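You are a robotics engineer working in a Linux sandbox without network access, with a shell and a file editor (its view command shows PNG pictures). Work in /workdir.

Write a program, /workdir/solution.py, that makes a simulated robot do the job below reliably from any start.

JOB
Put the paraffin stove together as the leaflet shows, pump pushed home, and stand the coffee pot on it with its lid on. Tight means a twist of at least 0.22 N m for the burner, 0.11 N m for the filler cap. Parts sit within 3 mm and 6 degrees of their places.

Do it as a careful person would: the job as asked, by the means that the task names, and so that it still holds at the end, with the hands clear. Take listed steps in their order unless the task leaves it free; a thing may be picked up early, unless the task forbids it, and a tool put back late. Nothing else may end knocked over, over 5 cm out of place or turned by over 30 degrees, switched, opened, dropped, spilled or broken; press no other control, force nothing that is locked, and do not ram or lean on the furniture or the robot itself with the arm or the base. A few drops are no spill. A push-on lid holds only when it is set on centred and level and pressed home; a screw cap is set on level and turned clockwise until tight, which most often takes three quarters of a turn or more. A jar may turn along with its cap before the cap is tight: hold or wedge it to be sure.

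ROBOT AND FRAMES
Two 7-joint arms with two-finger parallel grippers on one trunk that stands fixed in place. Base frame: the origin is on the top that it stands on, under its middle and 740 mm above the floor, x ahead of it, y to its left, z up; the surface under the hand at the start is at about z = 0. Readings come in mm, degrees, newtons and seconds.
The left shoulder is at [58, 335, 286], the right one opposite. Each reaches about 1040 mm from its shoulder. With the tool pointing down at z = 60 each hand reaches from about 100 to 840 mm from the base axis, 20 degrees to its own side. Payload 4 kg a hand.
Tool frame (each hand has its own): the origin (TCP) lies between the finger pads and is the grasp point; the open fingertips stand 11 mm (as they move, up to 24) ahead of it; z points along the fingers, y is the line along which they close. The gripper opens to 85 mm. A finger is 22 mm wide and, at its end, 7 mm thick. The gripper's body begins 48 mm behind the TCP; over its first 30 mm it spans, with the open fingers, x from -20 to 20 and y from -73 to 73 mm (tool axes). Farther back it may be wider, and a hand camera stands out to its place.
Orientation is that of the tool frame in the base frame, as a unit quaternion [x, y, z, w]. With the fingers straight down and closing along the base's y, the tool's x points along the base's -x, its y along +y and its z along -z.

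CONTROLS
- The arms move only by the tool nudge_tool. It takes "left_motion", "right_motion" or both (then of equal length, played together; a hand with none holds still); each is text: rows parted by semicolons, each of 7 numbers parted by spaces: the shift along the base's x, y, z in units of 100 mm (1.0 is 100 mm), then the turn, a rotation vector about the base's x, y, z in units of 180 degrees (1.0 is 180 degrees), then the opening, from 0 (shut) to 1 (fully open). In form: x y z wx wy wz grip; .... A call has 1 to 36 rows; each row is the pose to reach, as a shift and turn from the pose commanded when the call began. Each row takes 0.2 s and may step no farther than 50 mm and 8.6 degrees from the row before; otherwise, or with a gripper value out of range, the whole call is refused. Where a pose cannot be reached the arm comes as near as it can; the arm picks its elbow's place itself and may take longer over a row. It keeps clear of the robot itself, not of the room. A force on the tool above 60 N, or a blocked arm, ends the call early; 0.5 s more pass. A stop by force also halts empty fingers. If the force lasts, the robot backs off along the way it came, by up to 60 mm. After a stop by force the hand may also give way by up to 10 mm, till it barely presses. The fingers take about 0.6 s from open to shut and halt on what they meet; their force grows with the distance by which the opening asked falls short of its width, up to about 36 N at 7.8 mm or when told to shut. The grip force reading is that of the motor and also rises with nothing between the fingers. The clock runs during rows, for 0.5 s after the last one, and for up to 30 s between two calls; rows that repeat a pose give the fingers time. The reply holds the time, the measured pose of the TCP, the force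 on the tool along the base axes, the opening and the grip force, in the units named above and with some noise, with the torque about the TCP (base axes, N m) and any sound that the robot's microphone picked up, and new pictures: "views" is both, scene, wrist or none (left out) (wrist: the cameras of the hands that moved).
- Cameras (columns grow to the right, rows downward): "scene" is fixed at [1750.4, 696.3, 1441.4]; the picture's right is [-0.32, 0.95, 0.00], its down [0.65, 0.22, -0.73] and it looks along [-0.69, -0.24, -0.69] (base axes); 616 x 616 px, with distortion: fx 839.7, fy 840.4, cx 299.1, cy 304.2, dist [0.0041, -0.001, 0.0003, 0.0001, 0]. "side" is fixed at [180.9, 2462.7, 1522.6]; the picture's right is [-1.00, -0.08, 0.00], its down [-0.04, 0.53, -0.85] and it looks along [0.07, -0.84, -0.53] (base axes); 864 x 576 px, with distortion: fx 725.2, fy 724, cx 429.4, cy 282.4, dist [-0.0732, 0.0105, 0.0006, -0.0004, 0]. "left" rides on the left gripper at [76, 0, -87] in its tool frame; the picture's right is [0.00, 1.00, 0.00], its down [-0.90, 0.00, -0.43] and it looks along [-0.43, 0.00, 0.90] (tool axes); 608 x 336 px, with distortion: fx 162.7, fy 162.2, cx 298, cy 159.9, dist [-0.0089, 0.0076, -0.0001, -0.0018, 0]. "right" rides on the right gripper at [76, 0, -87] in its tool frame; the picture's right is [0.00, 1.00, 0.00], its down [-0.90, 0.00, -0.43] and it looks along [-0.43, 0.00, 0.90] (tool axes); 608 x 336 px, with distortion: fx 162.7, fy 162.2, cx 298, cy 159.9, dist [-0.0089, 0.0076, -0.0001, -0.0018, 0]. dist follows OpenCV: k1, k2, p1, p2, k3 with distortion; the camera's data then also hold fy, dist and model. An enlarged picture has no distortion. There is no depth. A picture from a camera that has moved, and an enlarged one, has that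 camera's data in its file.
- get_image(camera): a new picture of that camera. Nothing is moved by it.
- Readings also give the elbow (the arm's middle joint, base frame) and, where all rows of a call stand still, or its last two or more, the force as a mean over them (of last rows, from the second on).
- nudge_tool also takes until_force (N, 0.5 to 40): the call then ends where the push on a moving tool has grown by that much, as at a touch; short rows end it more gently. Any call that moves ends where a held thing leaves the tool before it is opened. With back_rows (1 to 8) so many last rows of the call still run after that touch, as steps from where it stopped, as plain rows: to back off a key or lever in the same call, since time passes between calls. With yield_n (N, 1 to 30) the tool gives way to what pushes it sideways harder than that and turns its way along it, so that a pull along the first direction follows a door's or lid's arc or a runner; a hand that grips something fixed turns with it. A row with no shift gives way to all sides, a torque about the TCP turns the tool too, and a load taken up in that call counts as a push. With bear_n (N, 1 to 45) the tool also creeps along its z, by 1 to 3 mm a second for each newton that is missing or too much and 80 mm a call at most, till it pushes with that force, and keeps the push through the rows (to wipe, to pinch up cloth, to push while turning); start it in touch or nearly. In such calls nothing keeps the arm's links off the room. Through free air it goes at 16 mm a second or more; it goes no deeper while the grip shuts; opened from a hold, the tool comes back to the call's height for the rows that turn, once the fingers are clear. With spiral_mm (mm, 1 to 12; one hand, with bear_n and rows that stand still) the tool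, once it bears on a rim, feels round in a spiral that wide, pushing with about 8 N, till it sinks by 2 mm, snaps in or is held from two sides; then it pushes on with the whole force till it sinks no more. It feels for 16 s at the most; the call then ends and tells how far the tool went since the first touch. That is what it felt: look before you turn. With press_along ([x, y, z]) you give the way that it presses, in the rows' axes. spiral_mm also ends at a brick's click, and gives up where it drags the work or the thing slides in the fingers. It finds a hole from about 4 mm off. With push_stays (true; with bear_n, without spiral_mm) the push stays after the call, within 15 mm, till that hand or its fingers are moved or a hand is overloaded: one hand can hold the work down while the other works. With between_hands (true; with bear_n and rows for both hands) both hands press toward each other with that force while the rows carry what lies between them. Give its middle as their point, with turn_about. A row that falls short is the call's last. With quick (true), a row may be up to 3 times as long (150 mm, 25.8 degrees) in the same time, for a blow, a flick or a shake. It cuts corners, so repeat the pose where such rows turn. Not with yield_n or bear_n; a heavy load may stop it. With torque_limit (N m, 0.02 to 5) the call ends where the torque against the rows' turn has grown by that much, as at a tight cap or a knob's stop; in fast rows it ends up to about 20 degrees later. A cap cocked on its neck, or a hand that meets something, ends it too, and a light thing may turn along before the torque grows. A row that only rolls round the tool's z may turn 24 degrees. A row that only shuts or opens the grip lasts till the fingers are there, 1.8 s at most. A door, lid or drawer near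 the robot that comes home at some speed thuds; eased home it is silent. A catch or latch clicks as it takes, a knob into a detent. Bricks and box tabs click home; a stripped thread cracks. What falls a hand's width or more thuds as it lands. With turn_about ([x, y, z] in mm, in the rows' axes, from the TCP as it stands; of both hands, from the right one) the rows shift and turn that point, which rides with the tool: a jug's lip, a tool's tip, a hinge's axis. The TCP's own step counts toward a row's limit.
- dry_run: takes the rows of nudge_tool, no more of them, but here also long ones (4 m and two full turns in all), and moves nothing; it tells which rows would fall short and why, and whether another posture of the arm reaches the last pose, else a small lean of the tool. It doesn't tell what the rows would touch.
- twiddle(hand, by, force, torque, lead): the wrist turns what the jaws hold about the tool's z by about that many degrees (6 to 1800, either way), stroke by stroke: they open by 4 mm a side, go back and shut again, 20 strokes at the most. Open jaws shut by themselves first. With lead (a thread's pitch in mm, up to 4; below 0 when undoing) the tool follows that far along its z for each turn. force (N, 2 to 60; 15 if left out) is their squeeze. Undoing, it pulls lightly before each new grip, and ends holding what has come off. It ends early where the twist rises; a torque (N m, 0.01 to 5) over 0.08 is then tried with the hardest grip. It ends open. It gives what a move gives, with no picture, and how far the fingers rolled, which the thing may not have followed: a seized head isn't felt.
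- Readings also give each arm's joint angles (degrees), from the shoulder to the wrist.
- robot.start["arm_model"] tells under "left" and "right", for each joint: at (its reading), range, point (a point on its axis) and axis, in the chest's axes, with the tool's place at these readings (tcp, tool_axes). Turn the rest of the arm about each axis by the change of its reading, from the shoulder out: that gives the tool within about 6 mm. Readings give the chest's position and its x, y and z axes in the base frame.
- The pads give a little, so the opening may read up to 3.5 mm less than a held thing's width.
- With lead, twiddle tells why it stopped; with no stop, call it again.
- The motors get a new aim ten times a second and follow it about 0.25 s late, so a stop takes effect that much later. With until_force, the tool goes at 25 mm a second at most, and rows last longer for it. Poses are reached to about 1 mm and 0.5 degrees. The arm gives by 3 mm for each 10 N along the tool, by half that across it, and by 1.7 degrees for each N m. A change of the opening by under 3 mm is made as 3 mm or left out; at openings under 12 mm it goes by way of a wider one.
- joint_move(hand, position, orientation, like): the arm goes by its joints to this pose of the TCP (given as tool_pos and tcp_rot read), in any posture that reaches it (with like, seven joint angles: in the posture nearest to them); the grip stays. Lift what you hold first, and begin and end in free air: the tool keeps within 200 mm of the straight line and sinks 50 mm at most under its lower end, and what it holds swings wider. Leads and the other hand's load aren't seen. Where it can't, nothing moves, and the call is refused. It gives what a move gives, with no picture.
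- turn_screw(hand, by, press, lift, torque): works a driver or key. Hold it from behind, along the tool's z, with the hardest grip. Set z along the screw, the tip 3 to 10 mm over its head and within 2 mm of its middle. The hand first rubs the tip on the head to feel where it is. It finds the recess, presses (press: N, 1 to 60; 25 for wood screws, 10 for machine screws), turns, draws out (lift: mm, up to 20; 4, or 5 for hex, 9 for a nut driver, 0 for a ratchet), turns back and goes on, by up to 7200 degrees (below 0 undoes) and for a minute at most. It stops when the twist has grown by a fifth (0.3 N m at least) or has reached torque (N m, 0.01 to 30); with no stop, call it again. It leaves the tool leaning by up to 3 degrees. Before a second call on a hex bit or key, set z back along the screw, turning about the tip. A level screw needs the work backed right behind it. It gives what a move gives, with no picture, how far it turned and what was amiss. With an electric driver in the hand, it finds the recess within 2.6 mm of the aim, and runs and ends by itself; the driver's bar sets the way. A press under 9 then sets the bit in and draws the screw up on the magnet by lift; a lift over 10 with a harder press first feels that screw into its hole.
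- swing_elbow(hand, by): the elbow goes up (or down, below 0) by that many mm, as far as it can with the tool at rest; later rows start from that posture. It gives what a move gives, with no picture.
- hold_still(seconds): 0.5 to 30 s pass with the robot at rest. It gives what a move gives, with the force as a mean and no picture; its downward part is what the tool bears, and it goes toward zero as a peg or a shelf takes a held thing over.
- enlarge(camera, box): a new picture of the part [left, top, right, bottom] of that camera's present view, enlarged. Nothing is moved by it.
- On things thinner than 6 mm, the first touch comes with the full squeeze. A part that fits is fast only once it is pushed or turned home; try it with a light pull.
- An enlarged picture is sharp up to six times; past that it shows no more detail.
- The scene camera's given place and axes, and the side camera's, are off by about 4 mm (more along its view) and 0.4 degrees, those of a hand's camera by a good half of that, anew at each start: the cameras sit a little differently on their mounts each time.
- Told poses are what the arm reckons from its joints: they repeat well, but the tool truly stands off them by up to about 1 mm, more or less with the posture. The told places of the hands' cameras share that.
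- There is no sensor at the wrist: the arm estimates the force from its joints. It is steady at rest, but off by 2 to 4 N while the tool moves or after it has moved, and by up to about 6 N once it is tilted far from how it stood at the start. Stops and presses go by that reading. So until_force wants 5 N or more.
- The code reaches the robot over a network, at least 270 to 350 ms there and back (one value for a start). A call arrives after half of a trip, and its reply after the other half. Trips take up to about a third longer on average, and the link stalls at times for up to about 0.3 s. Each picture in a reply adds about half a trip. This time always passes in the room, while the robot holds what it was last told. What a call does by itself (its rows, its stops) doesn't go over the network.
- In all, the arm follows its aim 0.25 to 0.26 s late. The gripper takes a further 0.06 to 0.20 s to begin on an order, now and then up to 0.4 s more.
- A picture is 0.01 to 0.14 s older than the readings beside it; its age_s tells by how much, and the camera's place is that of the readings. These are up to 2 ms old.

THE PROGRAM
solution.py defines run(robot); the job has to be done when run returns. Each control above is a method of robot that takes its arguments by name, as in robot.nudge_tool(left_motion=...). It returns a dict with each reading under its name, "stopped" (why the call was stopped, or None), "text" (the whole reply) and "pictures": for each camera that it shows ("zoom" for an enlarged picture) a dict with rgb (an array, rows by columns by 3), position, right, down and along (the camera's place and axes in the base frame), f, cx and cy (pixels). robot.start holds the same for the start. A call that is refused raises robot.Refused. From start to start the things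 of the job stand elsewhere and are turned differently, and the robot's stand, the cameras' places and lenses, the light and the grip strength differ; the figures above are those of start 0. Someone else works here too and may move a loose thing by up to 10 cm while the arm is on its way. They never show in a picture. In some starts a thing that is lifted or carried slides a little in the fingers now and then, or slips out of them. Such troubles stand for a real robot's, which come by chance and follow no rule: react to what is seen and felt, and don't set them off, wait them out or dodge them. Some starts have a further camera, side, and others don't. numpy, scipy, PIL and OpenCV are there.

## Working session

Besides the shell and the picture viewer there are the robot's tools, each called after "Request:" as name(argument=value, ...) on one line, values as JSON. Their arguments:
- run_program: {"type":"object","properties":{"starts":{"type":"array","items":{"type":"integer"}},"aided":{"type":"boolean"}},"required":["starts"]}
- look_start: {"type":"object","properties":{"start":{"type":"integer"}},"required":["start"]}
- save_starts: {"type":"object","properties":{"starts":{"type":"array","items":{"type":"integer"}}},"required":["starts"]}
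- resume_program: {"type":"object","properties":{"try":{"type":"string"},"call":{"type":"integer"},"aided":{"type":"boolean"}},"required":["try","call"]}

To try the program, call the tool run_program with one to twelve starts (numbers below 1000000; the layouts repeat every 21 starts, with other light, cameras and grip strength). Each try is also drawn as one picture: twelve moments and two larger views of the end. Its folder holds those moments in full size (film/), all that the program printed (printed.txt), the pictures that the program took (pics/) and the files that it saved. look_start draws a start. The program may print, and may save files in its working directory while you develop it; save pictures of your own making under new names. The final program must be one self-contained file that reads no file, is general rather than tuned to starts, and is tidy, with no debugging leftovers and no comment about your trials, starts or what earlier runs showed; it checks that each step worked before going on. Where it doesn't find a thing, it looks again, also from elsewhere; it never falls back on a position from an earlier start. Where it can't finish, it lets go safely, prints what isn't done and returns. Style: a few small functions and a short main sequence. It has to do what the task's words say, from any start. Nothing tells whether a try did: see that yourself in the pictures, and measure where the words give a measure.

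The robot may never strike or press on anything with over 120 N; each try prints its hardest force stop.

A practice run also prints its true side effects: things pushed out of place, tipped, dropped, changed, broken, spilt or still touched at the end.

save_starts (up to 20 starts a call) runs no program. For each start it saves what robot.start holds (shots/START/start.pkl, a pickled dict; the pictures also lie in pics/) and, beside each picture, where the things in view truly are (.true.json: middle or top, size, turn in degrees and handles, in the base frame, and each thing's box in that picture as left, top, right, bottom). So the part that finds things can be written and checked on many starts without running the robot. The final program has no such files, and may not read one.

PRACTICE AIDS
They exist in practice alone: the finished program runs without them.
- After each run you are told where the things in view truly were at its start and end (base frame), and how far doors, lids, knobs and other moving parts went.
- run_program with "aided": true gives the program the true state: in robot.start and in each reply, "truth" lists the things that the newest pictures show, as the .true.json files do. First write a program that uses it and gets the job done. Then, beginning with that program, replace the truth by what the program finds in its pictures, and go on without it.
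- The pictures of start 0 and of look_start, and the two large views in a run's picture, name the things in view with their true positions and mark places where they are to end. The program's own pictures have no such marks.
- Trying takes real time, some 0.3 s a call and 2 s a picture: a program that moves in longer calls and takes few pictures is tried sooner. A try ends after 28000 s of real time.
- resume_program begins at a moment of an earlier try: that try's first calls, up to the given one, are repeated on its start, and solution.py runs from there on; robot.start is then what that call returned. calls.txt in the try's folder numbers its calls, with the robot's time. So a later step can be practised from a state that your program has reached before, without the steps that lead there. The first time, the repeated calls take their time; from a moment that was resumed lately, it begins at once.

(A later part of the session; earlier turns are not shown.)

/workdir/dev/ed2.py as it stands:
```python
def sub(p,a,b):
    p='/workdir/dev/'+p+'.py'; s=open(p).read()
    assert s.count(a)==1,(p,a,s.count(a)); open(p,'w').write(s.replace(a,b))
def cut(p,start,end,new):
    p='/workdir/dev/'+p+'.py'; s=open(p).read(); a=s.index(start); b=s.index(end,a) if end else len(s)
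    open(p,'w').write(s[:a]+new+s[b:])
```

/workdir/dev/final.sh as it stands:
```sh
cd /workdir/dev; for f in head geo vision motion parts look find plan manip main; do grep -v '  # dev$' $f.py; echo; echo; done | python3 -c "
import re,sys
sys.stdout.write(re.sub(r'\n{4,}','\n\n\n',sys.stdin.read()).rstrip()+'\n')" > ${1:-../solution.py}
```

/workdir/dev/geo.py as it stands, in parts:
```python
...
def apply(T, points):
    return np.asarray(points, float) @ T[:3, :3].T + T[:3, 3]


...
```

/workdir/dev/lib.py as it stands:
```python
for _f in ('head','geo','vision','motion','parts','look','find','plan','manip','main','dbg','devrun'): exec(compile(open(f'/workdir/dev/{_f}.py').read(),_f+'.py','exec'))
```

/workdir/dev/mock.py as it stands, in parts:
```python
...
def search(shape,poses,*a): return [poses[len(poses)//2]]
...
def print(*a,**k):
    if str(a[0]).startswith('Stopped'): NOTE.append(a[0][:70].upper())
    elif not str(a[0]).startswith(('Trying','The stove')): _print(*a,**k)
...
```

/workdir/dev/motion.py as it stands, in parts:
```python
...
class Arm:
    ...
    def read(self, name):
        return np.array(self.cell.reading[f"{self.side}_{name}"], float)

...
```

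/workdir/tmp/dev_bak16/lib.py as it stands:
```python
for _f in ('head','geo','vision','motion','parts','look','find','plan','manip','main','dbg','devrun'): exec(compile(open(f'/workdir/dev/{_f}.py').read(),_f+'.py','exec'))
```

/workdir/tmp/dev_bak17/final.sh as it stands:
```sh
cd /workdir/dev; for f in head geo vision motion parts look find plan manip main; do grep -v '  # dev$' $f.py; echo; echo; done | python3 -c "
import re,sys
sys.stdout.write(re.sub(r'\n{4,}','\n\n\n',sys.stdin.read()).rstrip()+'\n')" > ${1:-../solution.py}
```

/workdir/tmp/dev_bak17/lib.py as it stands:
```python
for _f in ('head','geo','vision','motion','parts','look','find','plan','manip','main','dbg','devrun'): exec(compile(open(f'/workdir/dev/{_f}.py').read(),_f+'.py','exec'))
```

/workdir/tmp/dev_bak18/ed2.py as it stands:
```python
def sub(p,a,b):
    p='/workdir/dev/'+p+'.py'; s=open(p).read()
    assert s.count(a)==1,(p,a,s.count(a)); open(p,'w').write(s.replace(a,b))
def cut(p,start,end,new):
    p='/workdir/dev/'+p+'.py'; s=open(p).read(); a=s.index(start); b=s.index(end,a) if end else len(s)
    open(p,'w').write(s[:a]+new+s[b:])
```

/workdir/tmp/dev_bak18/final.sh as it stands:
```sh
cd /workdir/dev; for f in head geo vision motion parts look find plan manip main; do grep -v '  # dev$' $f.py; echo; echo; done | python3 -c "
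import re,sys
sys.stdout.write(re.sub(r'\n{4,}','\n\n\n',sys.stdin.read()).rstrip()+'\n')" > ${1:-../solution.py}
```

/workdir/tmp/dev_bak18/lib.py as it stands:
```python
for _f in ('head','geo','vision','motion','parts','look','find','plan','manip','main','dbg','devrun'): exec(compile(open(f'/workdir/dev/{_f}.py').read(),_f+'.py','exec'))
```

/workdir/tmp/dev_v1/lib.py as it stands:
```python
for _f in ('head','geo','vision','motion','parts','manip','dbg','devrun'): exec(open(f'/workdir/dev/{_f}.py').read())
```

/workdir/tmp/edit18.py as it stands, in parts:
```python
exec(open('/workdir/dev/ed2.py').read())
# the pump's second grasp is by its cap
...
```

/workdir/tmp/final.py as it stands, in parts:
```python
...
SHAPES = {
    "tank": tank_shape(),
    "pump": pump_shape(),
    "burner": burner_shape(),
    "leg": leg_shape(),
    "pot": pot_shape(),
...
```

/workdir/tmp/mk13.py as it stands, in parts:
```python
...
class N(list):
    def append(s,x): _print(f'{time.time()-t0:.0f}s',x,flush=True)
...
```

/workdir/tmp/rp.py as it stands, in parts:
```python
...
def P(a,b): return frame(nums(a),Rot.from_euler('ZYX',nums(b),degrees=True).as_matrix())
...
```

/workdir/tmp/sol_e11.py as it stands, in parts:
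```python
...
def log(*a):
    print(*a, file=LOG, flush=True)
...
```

```bash
cd /workdir; sed -i 's/st.seat@legs\[i-6\] if st.kind==.leg. else st.seat/st.seat@legs[i-6] if st.kind=="leg" and i-6<len(legs) else st.seat/' tmp/rp.py; (OMP_NUM_THREADS=1 python3 tmp/dl.py 040_start345 | cut -c1-150 > tmp/o1.txt &  OMP_NUM_THREADS=1 python3 tmp/dl.py 040_start352 | cut -c1-150 > tmp/o2.txt; wait); cat tmp/o1.txt tmp/o2.txt
```

```text
040_start345 guess [287.15 113.95  17.33] ypr [-84.34 -26.22 -26.35] 3 views; legs in stand 2
  was:    located leg 0.17 [288.08 118.48   9.55] ypr [-86.75 -15.05 -15.3 ] moved [-7.4   3.46 -
  was:    located leg 0.43 [403.02 126.16   3.57] ypr [25.62  0.86 -2.95] moved [-0.77  0.5   0.3
  was:    located leg 0.44 [403.23 126.41   8.38] ypr [25.61  0.72 -3.  ] moved [ 0.1  -0.06  0.2
   located leg 0.18 [288.06 118.49   9.54] ypr [-86.72 -15.04 -15.32] moved [-7.42  3.45 -3.91] ypr [ 2.92 11.03 10.48] [0.1  0.18 0.17 0.15]
   located leg 0.57 [338.83  94.95  14.72] ypr [ -8.16 -15.52 -89.38] moved [-0.01 -0.03  0.01] ypr [-0.14 -0.    0.  ] [0.57 0.57 0.49 0.48]
   located leg 0.57 [338.84  94.95  14.7 ] ypr [ -8.15 -15.58 -89.37] moved [-0.01 -0.05 -0.05] ypr [ 0.57  0.02 -0.08] [0.57 0.57 0.49 0.51]
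RESULT 0.48 [338.83  94.95  14.72] ypr [ -8.16 -15.52 -89.38] middle [326. 180.   9.] 46 s
040_start352 guess [435.27 462.37  12.47] ypr [178.35  18.49  -6.38] 3 views; legs in stand 2
  was:    located leg 0.11 [454.75 447.99   4.82] ypr [165.56  36.34 -12.62] moved [-16.43  15.23
  was:    located leg 0.55 [486.48 452.    16.97] ypr [-122.65   89.4    47.3 ] moved [-0.02 -0. 
  was:    located leg 0.55 [486.48 452.    16.97] ypr [-122.47   89.4    47.48] moved [0. 0. 0.] 
   located leg 0.11 [454.52 447.9    4.78] ypr [165.44  36.23 -12.61] moved [-16.2   15.32 -11.89] ypr [-8.8  19.22 -1.7 ] [0.06 0.1  0.11 0.09]
   located leg 0.55 [486.48 452.01  16.97] ypr [-122.51   89.4    47.44] moved [-0.01 -0.    0.  ] ypr [ 0.01 -0.   -0.  ] [0.55 0.55 0.51 0.55]
   located leg 0.55 [486.48 452.01  16.97] ypr [-122.65   89.4    47.3 ] moved [0. 0. 0.] ypr [ 0. -0.  0.] [0.55 0.55 0.51 0.55]
RESULT 0.47 [486.48 452.01  16.97] ypr [-122.51   89.4    47.44] middle [406. 438.  43.] 47 s
```

```bash
cd /workdir; sed -n 60,97p dev/mock.py; (for i in 0 2 4 6 8 10 12 14 16 18 20; do OMP_NUM_THREADS=1 timeout 250 python3 dev/mock.py $i; done > tmp/mA.txt 2>&1 &  for i in 1 3 5 7 9 11 13 15 17 19; do OMP_NUM_THREADS=1 timeout 250 python3 dev/mock.py $i; done > tmp/mB.txt 2>&1; wait) ; cut -c1-260 tmp/mA.txt tmp/mB.txt
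```

```text
    if w is None:
        NOTE.append('~')
        if V:
            ob=h.cell.obstacles(extra=h.other.body_points()); ends=np.array([h.posture,goal])
            print('   no route',NOTE[-3:],h.side,ends.round().astype(int).tolist(),'gaps',h.clearance(ends,ob,load=True).round(),'other',h.other.posture.round().astype(int),f'{time.time()-t:.0f}s')
    return w
Arm.route=rt
def log(*a):
    if a[0]=='trouble': NOTE.append(f'T{a[1]}')
    if a[0]=='plan': NOTE.append(f'{a[2][0].upper()}{a[3]}'+('' if a[-1] is None else '=' if a[-1]=='over' else '>')+('i' if a[1]=='leg' and a[5]<9 else ''))
    if a[0]=='slide': NOTE.append(f'SLIDE{a[1:]}')
    if a[0]=='meeting': NOTE.append(f'M{a[1]}/{a[2]}')
    if a[0].startswith("######") and len(a)>1: NOTE.append('|'+a[1][:3])
    if a[0]=='!!!! FAILED': NOTE.append(f'FAILED({a[1]})')
_print=print
def print(*a,**k):
    if str(a[0]).startswith('Stopped'): NOTE.append(a[0][:70].upper())
    elif not str(a[0]).startswith(('Trying','The stove')): _print(*a,**k)
def world(k):
    W.clear(); W.update(truth_poses(list(A[k%21].values())))
    if 'leaflet' not in W: W['leaflet']=W['peg']@shift(400,420)
    W['table']=W['peg']@shift(145,125)
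    W['burner']=shift(*apply(W['burner'],29*Z)[:2])@turn(Z,RNG.uniform(0,360))@frame(apply(SHAPES['burner'].lying(68*X),29*Z)*[-1,-1,0])@SHAPES['burner'].lying(68*X) if k>=21 else BURNER.get(k,W['burner'])
    if k>=21:
        shapes={n:SHAPES[n].joined(SHAPES[HOLDERS[n][0]],*HOLDERS[n][1]) if n in HOLDERS else SHAPES[n] for n in ON_THE_TABLE+['leaflet']}
        trunk=Cell(Mock(k)).trunk
        for n in ON_THE_TABLE:
            if n=='peg': continue
            tree=cKDTree(np.vstack([trunk]+[apply(W[m],shapes[m].skin) for m in shapes if m!=n])[:,:2])
            for _ in range(30):
                c=frame(apply(W[n],shapes[n].middle)*[1,1,0]); T=shift(*RNG.normal(0,18,2))@c@turn(Z,RNG.uniform(-1,1)*{'tank':35,'leg stand':12,'pump rest':15}.get(n,180))@inv(c)@W[n]
                if tree.query(apply(T,shapes[n].skin)[:,:2])[0].min()>15: W[n]=T; break
BURNER=pickle.load(open('/workdir/tmp/burners.pkl','rb')) if os.path.exists('/workdir/tmp/burners.pkl') else {}
if __name__=='__main__':
  for k in ([int(a) for a in sys.argv[1:]] or range(21)):
    t0=time.time(); RNG=np.random.default_rng(k); world(k); robot=Mock(k); NOTE.clear()
    run(robot)
    print(k,f'{time.time()-t0:.0f}s',robot.n,' '.join(NOTE),flush=True)
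Still running in the background as job /tmp/bash_jobs.1000/83fe84904654 (pid 30721).
```

```bash
cd /workdir; cut -c1-260 tmp/mA.txt tmp/mB.txt
```

```text
0 44s 242 T11.8 |pum R5.1 [25,0.1] |fil L6.7> L2.3 |spi R0.5 |bur L18.0> L4.9 |sma R1.1 |lar R1.4 |leg L0.7 |leg L0.8 |leg L2.1 |rin L0.6 |pot L0.7 |lid L0.4
2 138s 243 T107.6 L0.3> |pum L2.2 |fil R2.3 |spi R1.3 |bur R9.6> L2.7 |sma L1.1 |lar L0.7 |leg L1.0 |leg R0.4 |leg L0.6 |rin L0.6 |pot L0.7 |lid L0.4
4 160s 273 T16.3 L0.3> |pum L2.1 |fil R2.4 |spi R0.5 |bur L9.8> R2.6 |sma L1.9 |lar L0.7 |leg L0.4 |leg L0.4 |leg L0.3 |rin L0.6 |pot L0.7 |lid L1.1
6 62s 243 T9.6 |pum R5.1 |fil R3.8 |spi R0.5 |bur L9.3> R2.5 |sma R1.4 |lar R1.0 |leg L1.8 |leg L4.1 |leg L6.3i |rin L0.6 |pot L0.7 |lid L0.4
8 141s 263 T116.3 R0.3> |pum L2.7 |fil L3.8 |spi R1.0 |bur L9.1> R2.3 |sma L1.2 |lar L1.1 |leg L0.4 |leg L3.1 |leg L0.7 |rin L0.6 |pot L0.7 |lid R0.4
1 147s 239 T14.4 R0.3> |pum L2.1 |fil L3.5 |spi L0.5 |bur L9.2> L2.7 |sma L1.3 |lar R0.7 |leg L6.4i |leg L2.9 |leg L1.6 |rin L1.9 |pot L0.7 |lid L1.1
3 206s 255 T106.5 L0.3> |pum L2.2 |fil R3.5 |spi L0.5 |bur L9.0> L2.5 |sma L1.6 |lar R1.4 |leg L1.0 |leg R0.5 |leg R0.3 |rin L0.6 |pot L0.7 |lid L0.4
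5 44s 242 T6.9 |pum R2.6 |fil L2.3 |spi L0.5 |bur L26.9> L2.5 |sma R1.1 |lar R0.7 |leg L0.8 |leg L0.9 |leg L6.3i |rin L0.6 |pot L0.8 |lid L0.4 [65,0.7]
7 41s 274 T8.7 |pum L3.2 |fil R4.5 |spi L0.5 |bur L6.5 |sma L1.1 |lar R0.7 |leg L1.3 |leg L1.2 |leg L0.8 |rin L0.6 |pot R0.7 |lid R0.4
9 52s 239 T8.2 |pum R4.0 |fil R2.7 |spi R3.0 |bur R14.8> L2.5 |sma R1.1 |lar R0.7 |leg L0.4 |leg L1.2 |leg L0.3 |rin L0.6 |pot SLIDE(np.float64(23.8), 'left', 6.666666666666666, array([-97., -70.,   0.]), 20) SLIDE(np.float64(15.8), 'left', 5.333333333333333, 
11 52s 267 T7.9 |pum L3.4 |fil R3.5 |spi R0.5 |bur L9.2> R2.6 |sma R1.1 |lar L0.7 |leg L1.0 [55,0.6] |leg L0.8 |leg L0.6 |rin L0.6 |pot R0.7 |lid R0.4
```

```bash
cd /workdir; kill -- -$(cat /tmp/bash_jobs.1000/83fe84904654/pid); sleep 1; grep -c "FAILED\|STOPPED" tmp/mA.txt tmp/mB.txt; sh dev/final.sh; python3 tmp/undef.py solution.py | grep -v "unused local"; awk 'length>120' solution.py | wc -l; wc -l solution.py; grep -n "log(\|# dev\|DBG\|keep(\|open(" solution.py; diff tmp/solution_039.py solution.py | head -150; cp solution.py tmp/solution_041.py; head -30 solution.py
```

```text
tmp/mA.txt:0
tmp/mB.txt:0
unused globals {'run', '_'}
stored, never read set()
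0
2209 solution.py
584,585c584,585
<     def clearance(self, postures, obstacles, opening=None, load=False):
<         """The least gap (mm, up to 40) to the obstacles and the wall in each posture; below 0 in the table."""
---
>     def gaps(self, postures, obstacles, opening=None, load=False):
>         """Each sphere's gap (mm, up to 40) to the obstacles and the wall in each posture; below 0 in the table."""
594c594,597
<         return np.minimum(gaps.min(1), 40)
---
>         return np.minimum(gaps, 40)
> 
>     def clearance(self, postures, obstacles, opening=None, load=False):
>         return self.gaps(postures, obstacles, opening, load).min(1)
608c611,612
<         """Postures along a clear way from the present one to the goal, or None."""
---
>         """Postures along a clear way from the present one to the goal, or None.
>         Near its ends it may be as tight as they are, but only for those parts of the arm that touch there."""
611c615,616
<         at_ends, places = self.clearance(ends, obstacles, load=True), self.forward(ends)[2][:, :3, 3]
---
>         end_gaps, places = self.gaps(ends, obstacles, load=True), self.forward(ends)[2][:, :3, 3]
>         at_ends, floor = end_gaps.min(1), np.where(end_gaps.min(0) < 3, -np.inf, -0.9)
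617c622,623
<             return (self.clearance(postures, obstacles, load=True) >= np.minimum(wanted, near_ends)).all()
---
>             least = np.maximum(np.minimum(wanted, near_ends)[:, None], floor)
>             return (self.gaps(postures, obstacles, load=True) >= least).all()
684c690
<         self.held, self.width = thing, self.opening
---
>         self.held, self.width, thing.lead = thing, self.opening, 0
854a861
> TABLE = np.array([700, 440])
947c954
<     "filler cap": turned_shape([(13.3, 0), (13.55, 9), (13.55, 17.2), (5, 18)], rims=[(7.1, 0)]),
---
>     "filler cap": turned_shape([(13.3, 0), (13.55, 9), (13.55, 17.2), (5, 18)], rims=[(7, 0), (6.7, 0), (6, 0)]),
949c956
<     "small cap": turned_shape([(11, 0), (11, 19), (10, 20.1)], rims=[(10, 20.11), (8.5, 0)]),
---
>     "small cap": turned_shape([(11, 0), (11, 16)], [(11, 16.8), (11, 19), (10, 20.1)], rims=[(10, 20.11), (8.5, 0)]),
957c964
<     "table": Shape([box(-700, 700, -440, 440, -1, 0)], step=15),
---
>     "table": Shape([box(-TABLE[0], TABLE[0], -TABLE[1], TABLE[1], -1, 0)], step=15),
963c970,971
<     Its offset, where known, is how far it rests to the side of its place on the stove."""
---
>     Its offset, where known, is how far it rests to the side of its place on the stove.
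>     Its lead is the evidence so far that it lies this way round and not the other."""
967c975
<         self.lost, self.dropped, self.refits = pose is None, False, 0
---
>         self.lost, self.dropped, self.refits, self.lead = pose is None, False, 0, 0
1041a1050,1059
> def right_way_round(thing, fit, views, spread, about):
>     """The fit or that of the thing turned over, whichever these views and the earlier ones speak for."""
>     over = refine(thing.shape, fit[0] @ thing.shape.flip, views, spread, 3, about)
>     back = refine(thing.shape, over[0] @ thing.shape.flip, views, spread, 3, about)
>     fit = back if back[1] > fit[1] + 0.02 else fit
>     lead = thing.lead + evidence(thing.shape, fit[0], views) - evidence(thing.shape, over[0], views)
>     thing.lead = min(abs(lead), 8)
>     return over if lead < 0 else fit
> 
> 
1050,1051c1068
<         flipped = refine(thing.shape, pose @ thing.shape.flip, views, spread, 3, about)
<         pose, score = max((pose, score), flipped, key=lambda fit: evidence(thing.shape, fit[0], views))
---
>         pose, score = right_way_round(thing, (pose, score), views, spread, about)
1177c1194
<         rim = apply(cell.table, oblong(-700, 700, -440, 440, 0))
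---
>         rim = apply(cell.table, oblong(-TABLE[0], TABLE[0], -TABLE[1], TABLE[1], 0))
1189c1206
<         places = cell.table @ grid(700, 440, step=slack)
---
>         places = cell.table @ grid(*TABLE, step=slack)
1223c1240
<     mostly in the open, and with edges of its own rather than those of other things."""
---
>     mostly in the open, and with edges of its own rather than those of other things or of the table."""
1225a1243,1244
>     if (np.abs(apply(inv(cell.table) @ pose, thing.shape.middle)[:2]) > TABLE - 30).any():
>         return False
1238c1257
<     thing.pose = guess
---
>     thing.pose, thing.lead = guess, 0
1266,1267c1285,1289
<         spins = SPINS[::24 if shape.symmetric else 6]
<         fit = bettered(home_in(shape, pose @ spin, shown) for pose in (guess, guess @ shape.flip) for spin in spins)
---
>         starts = list(product(np.array([guess, guess @ shape.flip]), SPINS[::24 if shape.symmetric else 6]))
>         if thing.kind == "leg" and tilt(guess) < 60:
>             places = frame(apply(guess, shape.middle) * [1, 1, 0]) @ grid(120, 120, step=8)
>             starts += [exact(pose) for rest in thing.tumbles for pose in likeliest(shape, rest, places, shown, 8)]
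>         fit = bettered(home_in(shape, start, shown) for start in starts)
1439c1461
<              + dearer(pinches(13.8, both_ways(shift(z=59) @ turn(Y, -90)), depth=5), 9)),
---
>              + dearer(pinches(22.8, both_ways(shift(z=63) @ turn(Y, -90)), depth=7), 9)),
"""Puts a paraffin stove together and stands the coffee pot on it with its lid on.

The hands' cameras find the parts by fitting the edges of their shapes to enlarged pictures. Each part is taken by
the grasp that suits both its present place and its seat, lined up while the other hand watches from the side,
fitted, and looked at once more. After any failure the hands draw back, whatever is missing is looked for, and the
step is tried again. The order of the work is in STEPS and the main sequence in run, both near the end.

Lengths are in mm and angles in degrees. Poses are 4 x 4 matrices, in the base frame unless said otherwise.
"""

from collections import Counter, namedtuple
from contextlib import suppress
from copy import copy
from functools import cache, cached_property, partial
from itertools import compress

import cv2
import numpy as np
from numpy.linalg import inv, norm
from scipy.spatial import ConvexHull, cKDTree
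from scipy.spatial.transform import Rotation as Rot


# ---------------------------------------------------------------- geometry

X, Y, Z = np.eye(3)


def unit(v):
    return v / (np.linalg.norm(v, axis=-1, keepdims=True) + 1e-12)
```

```bash
cd /workdir; cat > tmp/edge.py <<'E'
exec(open('/workdir/tmp/rp.py').read())
out=[]
for f in sorted(glob.glob('/workdir/runs/03[0-8]*/log.txt')+glob.glob('/workdir/runs/040*/log.txt')):
    T=open(f).read(); m=re.search(r'table \[([^\]]*)\] ypr \[([^\]]*)\]',T)
    if not m: continue
    tab=P(*m.groups()); best=(999,)
    for k,s,a,b in re.findall(r'located (.*?) (\d\.\d\d) \[([^\]]*)\] ypr \[([^\]]*)\]',T):
        if float(s)>.4 and k!='leg':
            p=apply(inv(tab)@P(a,b),SHAPES[k].middle); best=min(best,((TABLE-np.abs(p[:2])).min().round(),k,s))
    out.append((best,f.split('/')[-2]))
print(len(out)); [print(o) for o in sorted(out)[:8]]
E
python3 tmp/edge.py
```

```text
86
((np.float64(69.0), 'pot', '0.48'), '032_start177')
((np.float64(85.0), 'burner', '0.63'), '033_start193')
((np.float64(87.0), 'pump', '0.63'), '035_start235')
((np.float64(89.0), 'pump', '0.59'), '038_start298')
((np.float64(90.0), 'pump', '0.59'), '037_start277')
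((np.float64(94.0), 'spirit cup', '0.62'), '040_start354')
((np.float64(95.0), 'spirit cup', '0.61'), '030_start144')
((np.float64(96.0), 'spirit cup', '0.52'), '037_start270')
```

```bash
cd /workdir; python3 - <<'E'
exec(open('/workdir/dev/ed2.py').read())
sub('find','> TABLE - 30).any():','> TABLE - 30 * (thing.kind == "leg")).any():')
E
sh dev/final.sh; python3 tmp/undef.py solution.py | grep -v "unused local"; awk 'length>120' solution.py | wc -l; diff solution.py tmp/solution_041.py; cp solution.py tmp/solution_041.py; OMP_NUM_THREADS=1 python3 tmp/dl.py 040_start345 | tail -1
```

```text
unused globals {'run', '_'}
stored, never read set()
0
1243c1243
<     if (np.abs(apply(inv(cell.table) @ pose, thing.shape.middle)[:2]) > TABLE - 30 * (thing.kind == "leg")).any():
---
>     if (np.abs(apply(inv(cell.table) @ pose, thing.shape.middle)[:2]) > TABLE - 30).any():
RESULT 0.48 [338.83  94.95  14.72] ypr [ -8.16 -15.52 -89.38] middle [326. 180.   9.] 37 s
```

Request:
run_program(starts=[400,401,402,403,404,405,406,407,408,409,410])

```text
start 400: the program ran to its end; ended at 2181 s after 882 calls; force stops 0; side effects: none; picture: runs/041_start400/film.png
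truly, at the start (base frame, mm): stove tank middle [235.0, 149.0, 52.0], turned 179.0 degrees; pump plunger middle [219.0, -72.0, 20.0], turned -16.0 degrees; spirit cup middle [355.0, -134.0, 7.0], turned 160.0 degrees; small burner cap middle [292.0, -38.0, 10.0], turned 137.0 degrees; large burner cap middle [481.0, 29.0, 14.0], turned 154.0 degrees; stove leg middle [466.0, 297.0, 99.0], turned -167.0 degrees; stove leg middle [455.0, 346.0, 99.0], turned -167.0 degrees; stove leg middle [443.0, 394.0, 99.0], turned -167.0 degrees; pot ring middle [202.0, 508.0, 5.0], turned 1.0 degrees; copper coffee pot middle [329.0, -312.0, 46.0], turned 16.0 degrees; coffee pot lid middle [419.0, 137.0, 21.0], turned -71.0 degrees; filler cap middle [420.0, 543.0, 9.0], turned -49.0 degrees; burner middle [340.0, 566.0, 20.0], turned 90.0 degrees; leg stand middle [449.0, 344.0, 23.0], turned -77.0 degrees; burner peg middle [245.0, 345.0, 12.0], turned -90.0 degrees; pump rest middle [220.0, -71.0, 11.0], turned -107.0 degrees
truly, at the end (base frame, mm): stove tank middle [279.0, 82.0, 52.0], turned -1.0 degrees; pump plunger middle [355.0, 81.0, 38.0], turned 90.0 degrees; spirit cup middle [282.0, 81.0, 97.0], turned 48.0 degrees; small burner cap middle [281.0, 82.0, 147.0], turned 148.0 degrees; large burner cap middle [281.0, 82.0, 151.0], turned -61.0 degrees; stove leg middle [313.0, 26.0, 102.0], turned -61.0 degrees; stove leg middle [217.0, 83.0, 102.0], turned 179.0 degrees; stove leg middle [314.0, 137.0, 102.0], turned 59.0 degrees; pot ring middle [282.0, 82.0, 181.0], turned 14.0 degrees; copper coffee pot middle [281.0, 82.0, 232.0], turned -1.0 degrees; coffee pot lid middle [281.0, 82.0, 287.0], turned 160.0 degrees; filler cap middle [257.0, 36.0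, 87.0], turned -74.0 degrees; burner middle [281.0, 82.0, 122.0], turned 36.0 degrees
Trying again: the large cap slipped out of the fingers.
Trying again: the ring slipped out of the fingers.
Trying again: the lid is not where it was.
Trying again: the lid has slid in the fingers.
The stove is put together and the pot stands on it with its lid on.

start 401: the program ran to its end; ended at 2052 s after 796 calls; force stops 0; side effects: none; picture: runs/041_start401/film.png
truly, at the start (base frame, mm): stove tank middle [567.0, 167.0, 52.0], turned 159.0 degrees; pump plunger middle [706.0, 330.0, 20.0], turned 156.0 degrees; spirit cup middle [277.0, 362.0, 7.0], turned -116.0 degrees; small burner cap middle [691.0, 517.0, 10.0], turned -154.0 degrees; large burner cap middle [507.0, 357.0, 14.0], turned -104.0 degrees; stove leg middle [294.0, 245.0, 99.0], turned -42.0 degrees; stove leg middle [261.0, 208.0, 99.0], turned -42.0 degrees; stove leg middle [227.0, 170.0, 99.0], turned -42.0 degrees; pot ring middle [195.0, -97.0, 5.0], turned -18.0 degrees; copper coffee pot middle [672.0, 658.0, 46.0], turned 59.0 degrees; coffee pot lid middle [545.0, 491.0, 21.0], turned 120.0 degrees; filler cap middle [266.0, 68.0, 9.0], turned -48.0 degrees; burner middle [160.0, 84.0, 20.0], turned -41.0 degrees; burner peg middle [361.0, 71.0, 12.0], turned 45.0 degrees; leg stand middle [265.0, 204.0, 23.0], turned 48.0 degrees; stove leaflet middle [360.0, 670.0, 133.0], turned 37.0 degrees
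truly, at the end (base frame, mm): stove tank middle [473.0, 181.0, 52.0], turned 0.0 degrees; pump plunger middle [550.0, 181.0, 38.0], turned -90.0 degrees; spirit cup middle [476.0, 181.0, 97.0], turned -104.0 degrees; small burner cap middle [475.0, 181.0, 147.0], turned 147.0 degrees; large burner cap middle [476.0, 181.0, 151.0], turned -90.0 degrees; stove leg middle [508.0, 125.0, 102.0], turned -60.0 degrees; stove leg middle [411.0, 180.0, 102.0], turned -180.0 degrees; stove leg middle [508.0, 236.0, 102.0], turned 60.0 degrees; pot ring middle [475.0, 181.0, 181.0], turned 26.0 degrees; copper coffee pot middle [476.0, 181.0, 232.0], turned 0.0 degrees; coffee pot lid middle [477.0, 182.0, 287.0], turned -150.0 degrees; filler cap middle [452.0, 135.0, 87.0], turned 71.0 degrees; burner middle [476.0, 181.0, 122.0], turned 50.0 degrees
The stove is put together and the pot stands on it with its lid on.

start 402: the program ran to its end; ended at 2084 s after 806 calls; force stops 0; side effects: none; picture: runs/041_start402/film.png
truly, at the start (base frame, mm): stove tank middle [405.0, 116.0, 52.0], turned 56.0 degrees; pump plunger middle [570.0, 292.0, 20.0], turned 136.0 degrees; spirit cup middle [604.0, 91.0, 7.0], turned 93.0 degrees; small burner cap middle [417.0, 340.0, 10.0], turned -95.0 degrees; large burner cap middle [296.0, 333.0, 14.0], turned 124.0 degrees; stove leg middle [114.0, 182.0, 99.0], turned -38.0 degrees; stove leg middle [83.0, 143.0, 99.0], turned -38.0 degrees; stove leg middle [52.0, 104.0, 99.0], turned -38.0 degrees; pot ring middle [135.0, -186.0, 5.0], turned -132.0 degrees; copper coffee pot middle [695.0, 488.0, 46.0], turned 7.0 degrees; coffee pot lid middle [448.0, 433.0, 21.0], turned 30.0 degrees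; filler cap middle [6.0, 201.0, 9.0], turned -111.0 degrees; burner middle [153.0, -5.0, 20.0], turned -76.0 degrees; stove leaflet middle [270.0, 541.0, 133.0], turned 50.0 degrees; burner peg middle [290.0, 0.0, 12.0], turned 45.0 degrees; pump rest middle [569.0, 292.0, 11.0], turned 46.0 degrees
truly, at the end (base frame, mm): stove tank middle [417.0, 120.0, 52.0], turned 0.0 degrees; pump plunger middle [495.0, 120.0, 38.0], turned -90.0 degrees; spirit cup middle [420.0, 119.0, 97.0], turned -162.0 degrees; small burner cap middle [420.0, 120.0, 147.0], turned 71.0 degrees; large burner cap middle [420.0, 120.0, 151.0], turned -52.0 degrees; stove leg middle [452.0, 64.0, 102.0], turned -60.0 degrees; stove leg middle [356.0, 120.0, 102.0], turned -180.0 degrees; stove leg middle [452.0, 176.0, 102.0], turned 60.0 degrees; pot ring middle [420.0, 121.0, 181.0], turned 101.0 degrees; copper coffee pot middle [419.0, 121.0, 232.0], turned 1.0 degrees; coffee pot lid middle [419.0, 121.0, 287.0], turned 150.0 degrees; filler cap middle [396.0, 74.0, 87.0], turned -99.0 degrees; burner middle [420.0, 120.0, 122.0], turned 74.0 degrees
Trying again: the leg has slid in the fingers.
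The stove is put together and the pot stands on it with its lid on.

start 403: the program ran to its end; ended at 2024 s after 781 calls; force stops 0; side effects: none; picture: runs/041_start403/film.png
truly, at the start (base frame, mm): stove tank middle [510.0, 225.0, 52.0], turned 137.0 degrees; pump plunger middle [628.0, 360.0, 20.0], turned 132.0 degrees; spirit cup middle [202.0, 266.0, 7.0], turned -6.0 degrees; small burner cap middle [763.0, 314.0, 10.0], turned 103.0 degrees; large burner cap middle [618.0, 133.0, 14.0], turned 63.0 degrees; stove leg middle [213.0, 92.0, 99.0], turned -36.0 degrees; stove leg middle [183.0, 52.0, 99.0], turned -36.0 degrees; stove leg middle [154.0, 11.0, 99.0], turned -36.0 degrees; pot ring middle [269.0, -177.0, 5.0], turned -17.0 degrees; copper coffee pot middle [612.0, 560.0, 46.0], turned 88.0 degrees; coffee pot lid middle [375.0, 378.0, 21.0], turned -19.0 degrees; filler cap middle [67.0, 82.0, 9.0], turned 92.0 degrees; burner middle [236.0, -148.0, 30.0], turned 86.0 degrees; stove leaflet middle [284.0, 596.0, 133.0], turned 46.0 degrees; burner peg middle [361.0, 71.0, 12.0], turned 45.0 degrees; leg stand middle [188.0, 49.0, 23.0], turned 54.0 degrees
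truly, at the end (base frame, mm): stove tank middle [417.0, -40.0, 52.0], turned 1.0 degrees; pump plunger middle [495.0, -39.0, 38.0], turned 91.0 degrees; spirit cup middle [420.0, -40.0, 97.0], turned 51.0 degrees; small burner cap middle [419.0, -39.0, 147.0], turned 112.0 degrees; large burner cap middle [419.0, -39.0, 151.0], turned 76.0 degrees; stove leg middle [453.0, -95.0, 102.0], turned -59.0 degrees; stove leg middle [355.0, -40.0, 102.0], turned -179.0 degrees; stove leg middle [451.0, 16.0, 102.0], turned 61.0 degrees; pot ring middle [420.0, -39.0, 181.0], turned 137.0 degrees; copper coffee pot middle [421.0, -39.0, 232.0], turned 0.0 degrees; coffee pot lid middle [421.0, -40.0, 287.0], turned 146.0 degrees; filler cap middle [396.0, -86.0, 87.0], turned 173.0 degrees; burner middle [419.0, -39.0, 122.0], turned 175.0 degrees
Trying again: the left hand missed the burner.
The stove is put together and the pot stands on it with its lid on.

start 404: the program ran to its end; ended at 1981 s after 822 calls; force stops 0; side effects: none; picture: runs/041_start404/film.png
truly, at the start (base frame, mm): stove tank middle [373.0, 171.0, 52.0], turned -142.0 degrees; pump plunger middle [206.0, 34.0, 20.0], turned -63.0 degrees; spirit cup middle [426.0, 11.0, 7.0], turned 35.0 degrees; small burner cap middle [80.0, 159.0, 10.0], turned 108.0 degrees; large burner cap middle [185.0, 134.0, 14.0], turned -105.0 degrees; stove leg middle [566.0, 199.0, 99.0], turned 130.0 degrees; stove leg middle [604.0, 231.0, 99.0], turned 130.0 degrees; stove leg middle [643.0, 263.0, 99.0], turned 130.0 degrees; pot ring middle [681.0, 469.0, 5.0], turned -111.0 degrees; copper coffee pot middle [86.0, -143.0, 46.0], turned 139.0 degrees; coffee pot lid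 middle [238.0, -95.0, 21.0], turned 48.0 degrees; filler cap middle [546.0, 60.0, 9.0], turned 98.0 degrees; burner middle [753.0, 361.0, 20.0], turned -121.0 degrees; stove leaflet middle [443.0, -227.0, 133.0], turned -140.0 degrees; pump rest middle [208.0, 34.0, 11.0], turned -154.0 degrees; burner peg middle [417.0, 354.0, 12.0], turned -135.0 degrees
truly, at the end (base frame, mm): stove tank middle [372.0, 172.0, 52.0], turned -142.0 degrees; pump plunger middle [311.0, 123.0, 38.0], turned -52.0 degrees; spirit cup middle [370.0, 170.0, 97.0], turned 109.0 degrees; large burner cap middle [370.0, 170.0, 151.0], turned 113.0 degrees; stove leg middle [310.0, 194.0, 102.0], turned 158.0 degrees; stove leg middle [421.0, 210.0, 102.0], turned 38.0 degrees; stove leg middle [379.0, 106.0, 102.0], turned -82.0 degrees; pot ring middle [369.0, 170.0, 181.0], turned -116.0 degrees; copper coffee pot middle [370.0, 170.0, 232.0], turned -142.0 degrees; coffee pot lid middle [371.0, 171.0, 287.0], turned -49.0 degrees; filler cap middle [360.0, 221.0, 87.0], turned -92.0 degrees; burner middle [370.0, 170.0, 122.0], turned -76.0 degrees
Trying again: the spirit cup is not where it was.
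Trying again: the large cap slipped out of the fingers.
Trying again: the ring is not seen in the middle of its place.
The stove is put together and the pot stands on it with its lid on.

start 405: the program ran to its end; ended at 2061 s after 803 calls; force stops 0; side effects: none; picture: runs/041_start405/film.png
truly, at the start (base frame, mm): stove tank middle [432.0, 141.0, 52.0], turned 143.0 degrees; pump plunger middle [97.0, 87.0, 20.0], turned -73.0 degrees; spirit cup middle [280.0, 80.0, 7.0], turned -147.0 degrees; small burner cap middle [157.0, 29.0, 10.0], turned 173.0 degrees; large burner cap middle [166.0, 240.0, 14.0], turned 50.0 degrees; stove leg middle [624.0, 224.0, 99.0], turned 164.0 degrees; stove leg middle [637.0, 273.0, 99.0], turned 164.0 degrees; stove leg middle [651.0, 321.0, 99.0], turned 164.0 degrees; pot ring middle [538.0, 510.0, 5.0], turned 86.0 degrees; copper coffee pot middle [145.0, -145.0, 46.0], turned -61.0 degrees; coffee pot lid middle [282.0, -68.0, 21.0], turned -131.0 degrees; filler cap middle [231.0, 342.0, 9.0], turned 48.0 degrees; burner middle [291.0, 312.0, 20.0], turned 174.0 degrees; stove leaflet middle [498.0, -194.0, 133.0], turned -137.0 degrees; burner peg middle [417.0, 354.0, 12.0], turned -135.0 degrees; leg stand middle [632.0, 274.0, 23.0], turned -106.0 degrees
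truly, at the end (base frame, mm): stove tank middle [431.0, 142.0, 52.0], turned 144.0 degrees; pump plunger middle [368.0, 188.0, 38.0], turned 54.0 degrees; spirit cup middle [429.0, 143.0, 97.0], turned -145.0 degrees; small burner cap middle [429.0, 143.0, 147.0], turned -31.0 degrees; large burner cap middle [429.0, 143.0, 151.0], turned 137.0 degrees; stove leg middle [436.0, 207.0, 102.0], turned 84.0 degrees; stove leg middle [481.0, 105.0, 102.0], turned -36.0 degrees; stove leg middle [370.0, 118.0, 102.0], turned -156.0 degrees; pot ring middle [428.0, 143.0, 181.0], turned 40.0 degrees; copper coffee pot middle [428.0, 144.0, 232.0], turned 144.0 degrees; coffee pot lid middle [429.0, 144.0, 287.0], turned 163.0 degrees; filler cap middle [475.0, 166.0, 87.0], turned -118.0 degrees; burner middle [429.0, 143.0, 122.0], turned 108.0 degrees
Trying again: the spirit cup slipped out of the fingers.
Trying again: the ring slipped out of the fingers.
The stove is put together and the pot stands on it with its lid on.

start 406: the program ran to its end; ended at 2101 s after 813 calls; force stops 0; side effects: none; picture: runs/041_start406/film.png
truly, at the start (base frame, mm): stove tank middle [377.0, 35.0, 52.0], turned -1.0 degrees; pump plunger middle [176.0, -182.0, 20.0], turned 31.0 degrees; spirit cup middle [202.0, -58.0, 7.0], turned 49.0 degrees; small burner cap middle [375.0, -110.0, 10.0], turned -164.0 degrees; large burner cap middle [159.0, 117.0, 14.0], turned 35.0 degrees; stove leg middle [485.0, 250.0, 99.0], turned -149.0 degrees; stove leg middle [459.0, 293.0, 99.0], turned -149.0 degrees; stove leg middle [433.0, 336.0, 99.0], turned -149.0 degrees; pot ring middle [344.0, 561.0, 5.0], turned -151.0 degrees; copper coffee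 pot middle [451.0, -338.0, 46.0], turned 104.0 degrees; coffee pot lid middle [488.0, -142.0, 21.0], turned 65.0 degrees; filler cap middle [219.0, 168.0, 9.0], turned 162.0 degrees; burner middle [201.0, 418.0, 20.0], turned 121.0 degrees; leg stand middle [454.0, 290.0, 23.0], turned -59.0 degrees; burner peg middle [245.0, 245.0, 12.0], turned -90.0 degrees; stove leaflet middle [684.0, -111.0, 133.0], turned -90.0 degrees
truly, at the end (base frame, mm): stove tank middle [375.0, 36.0, 52.0], turned -1.0 degrees; pump plunger middle [453.0, 34.0, 38.0], turned 89.0 degrees; spirit cup middle [378.0, 35.0, 97.0], turned 43.0 degrees; small burner cap middle [378.0, 36.0, 147.0], turned -83.0 degrees; large burner cap middle [378.0, 36.0, 151.0], turned -100.0 degrees; stove leg middle [409.0, -21.0, 102.0], turned -61.0 degrees; stove leg middle [314.0, 37.0, 102.0], turned 179.0 degrees; stove leg middle [411.0, 91.0, 102.0], turned 59.0 degrees; pot ring middle [379.0, 36.0, 181.0], turned 77.0 degrees; copper coffee pot middle [378.0, 37.0, 232.0], turned -2.0 degrees; coffee pot lid middle [378.0, 38.0, 287.0], turned 78.0 degrees; filler cap middle [353.0, -10.0, 87.0], turned -135.0 degrees; burner middle [378.0, 36.0, 122.0], turned -174.0 degrees
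Trying again: the burner slipped out of the fingers.
Trying again: the small cap slipped out of the fingers.
The stove is put together and the pot stands on it with its lid on.

start 407: the program ran to its end; ended at 2166 s after 888 calls; force stops 0; side effects: none; picture: runs/041_start407/film.png
truly, at the start (base frame, mm): stove tank middle [244.0, 237.0, 52.0], turned -161.0 degrees; pump plunger middle [330.0, 26.0, 20.0], turned 23.0 degrees; spirit cup middle [468.0, 223.0, 7.0], turned 114.0 degrees; small burner cap middle [252.0, -72.0, 10.0], turned -23.0 degrees; large burner cap middle [543.0, 273.0, 14.0], turned 88.0 degrees; stove leg middle [356.0, 431.0, 99.0], turned 153.0 degrees; stove leg middle [378.0, 475.0, 99.0], turned 153.0 degrees; stove leg middle [401.0, 520.0, 99.0], turned 153.0 degrees; pot ring middle [407.0, 714.0, 5.0], turned -174.0 degrees; copper coffee pot middle [443.0, -185.0, 46.0], turned -59.0 degrees; coffee pot lid middle [490.0, 50.0, 21.0], turned 29.0 degrees; filler cap middle [484.0, 441.0, 9.0], turned -123.0 degrees; burner middle [376.0, 601.0, 20.0], turned -39.0 degrees; pump rest middle [331.0, 27.0, 11.0], turned -68.0 degrees; leg stand middle [373.0, 478.0, 23.0], turned -117.0 degrees; stove leaflet middle [689.0, 107.0, 133.0], turned -91.0 degrees
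truly, at the end (base frame, mm): stove tank middle [158.0, 82.0, 52.0], turned -45.0 degrees; pump plunger middle [212.0, 28.0, 38.0], turned -135.0 degrees; spirit cup middle [160.0, 80.0, 97.0], turned 53.0 degrees; small burner cap middle [160.0, 80.0, 147.0], turned -54.0 degrees; large burner cap middle [160.0, 80.0, 151.0], turned 176.0 degrees; stove leg middle [143.0, 18.0, 102.0], turned -105.0 degrees; stove leg middle [115.0, 126.0, 102.0], turned 135.0 degrees; stove leg middle [222.0, 97.0, 102.0], turned 15.0 degrees; pot ring middle [160.0, 80.0, 181.0], turned 78.0 degrees; copper coffee pot middle [160.0, 81.0, 232.0], turned -45.0 degrees; coffee pot lid middle [160.0, 81.0, 287.0], turned 179.0 degrees; filler cap middle [110.0, 65.0, 87.0], turned 166.0 degrees; burner middle [160.0, 81.0, 122.0], turned 42.0 degrees
Trying again: the spirit cup slipped out of the fingers.
Trying again: the leg slipped out of the fingers.
The stove is put together and the pot stands on it with its lid on.

start 408: the program ran to its end; ended at 1874 s after 750 calls; force stops 0; side effects: none; picture: runs/041_start408/film.png
truly, at the start (base frame, mm): stove tank middle [447.0, -33.0, 52.0], turned -16.0 degrees; pump plunger middle [717.0, -103.0, 20.0], turned 90.0 degrees; spirit cup middle [817.0, -153.0, 7.0], turned -34.0 degrees; small burner cap middle [613.0, -239.0, 10.0], turned 127.0 degrees; large burner cap middle [611.0, -113.0, 14.0], turned 152.0 degrees; stove leg middle [416.0, 171.0, 99.0], turned -91.0 degrees; stove leg middle [366.0, 172.0, 99.0], turned -91.0 degrees; stove leg middle [316.0, 173.0, 99.0], turned -91.0 degrees; pot ring middle [60.0, -152.0, 5.0], turned -88.0 degrees; copper coffee pot middle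 [872.0, 91.0, 46.0], turned 171.0 degrees; coffee pot lid middle [658.0, 106.0, 21.0], turned 14.0 degrees; filler cap middle [225.0, 8.0, 9.0], turned -127.0 degrees; burner middle [554.0, -180.0, 20.0], turned 93.0 degrees; leg stand middle [366.0, 166.0, 23.0], turned -1.0 degrees; burner peg middle [305.0, -105.0, 12.0], turned 0.0 degrees; stove leaflet middle [684.0, 294.0, 133.0], turned -1.0 degrees
truly, at the end (base frame, mm): stove tank middle [447.0, -31.0, 52.0], turned -16.0 degrees; pump plunger middle [522.0, -53.0, 38.0], turned -119.0 degrees; spirit cup middle [449.0, -32.0, 97.0], turned 69.0 degrees; small burner cap middle [449.0, -31.0, 147.0], turned -33.0 degrees; large burner cap middle [449.0, -31.0, 151.0], turned 165.0 degrees; stove leg middle [465.0, -94.0, 102.0], turned -76.0 degrees; stove leg middle [387.0, -14.0, 102.0], turned 164.0 degrees; stove leg middle [495.0, 13.0, 102.0], turned 44.0 degrees; pot ring middle [449.0, -32.0, 181.0], turned -165.0 degrees; copper coffee pot middle [450.0, -32.0, 232.0], turned -16.0 degrees; coffee pot lid middle [449.0, -32.0, 287.0], turned 132.0 degrees; filler cap middle [413.0, -69.0, 87.0], turned -175.0 degrees; burner middle [449.0, -32.0, 122.0], turned 104.0 degrees
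The stove is put together and the pot stands on it with its lid on.

start 409: the program ran to its end; ended at 2568 s after 1019 calls; force stops 0; side effects: none; picture: runs/041_start409/film.png
truly, at the start (base frame, mm): stove tank middle [410.0, 107.0, 52.0], turned -85.0 degrees; pump plunger middle [184.0, -180.0, 20.0], turned 16.0 degrees; spirit cup middle [253.0, 17.0, 7.0], turned -162.0 degrees; small burner cap middle [141.0, -5.0, 10.0], turned -123.0 degrees; large burner cap middle [200.0, -58.0, 14.0], turned -108.0 degrees; stove leg middle [479.0, 295.0, 99.0], turned -157.0 degrees; stove leg middle [459.0, 341.0, 99.0], turned -157.0 degrees; stove leg middle [439.0, 387.0, 99.0], turned -157.0 degrees; pot ring middle [231.0, 432.0, 5.0], turned -37.0 degrees; copper coffee pot middle [311.0, -362.0, 46.0], turned 90.0 degrees; coffee pot lid middle [377.0, -109.0, 21.0], turned -33.0 degrees; filler cap middle [282.0, 119.0, 9.0], turned -172.0 degrees; burner middle [232.0, 437.0, 21.0], turned 45.0 degrees; leg stand middle [454.0, 339.0, 23.0], turned -67.0 degrees; stove leaflet middle [666.0, -80.0, 133.0], turned -91.0 degrees; pump rest middle [184.0, -179.0, 11.0], turned -75.0 degrees
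truly, at the end (base frame, mm): stove tank middle [408.0, 108.0, 52.0], turned -85.0 degrees; pump plunger middle [415.0, 31.0, 38.0], turned 5.0 degrees; spirit cup middle [408.0, 106.0, 97.0], turned 112.0 degrees; small burner cap middle [408.0, 106.0, 147.0], turned -16.0 degrees; large burner cap middle [408.0, 105.0, 151.0], turned -120.0 degrees; stove leg middle [355.0, 69.0, 102.0], turned -145.0 degrees; stove leg middle [403.0, 170.0, 102.0], turned 95.0 degrees; stove leg middle [467.0, 79.0, 102.0], turned -25.0 degrees; pot ring middle [408.0, 107.0, 181.0], turned 54.0 degrees; copper coffee pot middle [408.0, 106.0, 232.0], turned -85.0 degrees; coffee pot lid middle [408.0, 105.0, 287.0], turned 63.0 degrees; filler cap middle [360.0, 126.0, 87.0], turned -170.0 degrees; burner middle [408.0, 106.0, 122.0], turned -46.0 degrees
Trying again: the filler cap is not where it was.
Trying again: the burner is not where it was.
The stove is put together and the pot stands on it with its lid on.

start 410: the program ran to its end; ended at 2249 s after 926 calls; force stops 0; side effects: none; picture: runs/041_start410/film.png
truly, at the start (base frame, mm): stove tank middle [316.0, 2.0, 52.0], turned -110.0 degrees; pump plunger middle [276.0, -291.0, 20.0], turned -17.0 degrees; spirit cup middle [468.0, -157.0, 7.0], turned -98.0 degrees; small burner cap middle [468.0, -84.0, 10.0], turned -76.0 degrees; large burner cap middle [183.0, -205.0, 14.0], turned -45.0 degrees; stove leg middle [533.0, 116.0, 99.0], turned -157.0 degrees; stove leg middle [513.0, 162.0, 99.0], turned -157.0 degrees; stove leg middle [493.0, 208.0, 99.0], turned -157.0 degrees; pot ring middle [463.0, 440.0, 5.0], turned 139.0 degrees; copper coffee pot middle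 [311.0, -486.0, 46.0], turned -152.0 degrees; coffee pot lid middle [477.0, -260.0, 21.0], turned 94.0 degrees; filler cap middle [154.0, 103.0, 9.0], turned 3.0 degrees; burner middle [296.0, 300.0, 20.0], turned -178.0 degrees; leg stand middle [508.0, 160.0, 23.0], turned -67.0 degrees; burner peg middle [245.0, 145.0, 12.0], turned -90.0 degrees; stove leaflet middle [683.0, -245.0, 133.0], turned -93.0 degrees
truly, at the end (base frame, mm): stove tank middle [316.0, 2.0, 52.0], turned -111.0 degrees; pump plunger middle [289.0, -70.0, 38.0], turned -21.0 degrees; spirit cup middle [315.0, 0.0, 97.0], turned 165.0 degrees; small burner cap middle [315.0, 0.0, 147.0], turned 114.0 degrees; large burner cap middle [315.0, 0.0, 151.0], turned -20.0 degrees; stove leg middle [251.0, -11.0, 102.0], turned -170.0 degrees; stove leg middle [337.0, 60.0, 102.0], turned 70.0 degrees; stove leg middle [355.0, -50.0, 102.0], turned -50.0 degrees; pot ring middle [314.0, 1.0, 181.0], turned 110.0 degrees; copper coffee pot middle [315.0, 0.0, 232.0], turned -110.0 degrees; coffee pot lid middle [315.0, 1.0, 287.0], turned 177.0 degrees; filler cap middle [280.0, 38.0, 87.0], turned 125.0 degrees; burner middle [315.0, 0.0, 122.0], turned -22.0 degrees
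Trying again: the large cap slipped out of the fingers.
Trying again: the leg slipped out of the fingers.
Trying again: the pot is not seen in the middle of its place.
Trying again: the ring is not seen in the middle of its place.
The stove is put together and the pot stands on it with its lid on.
```

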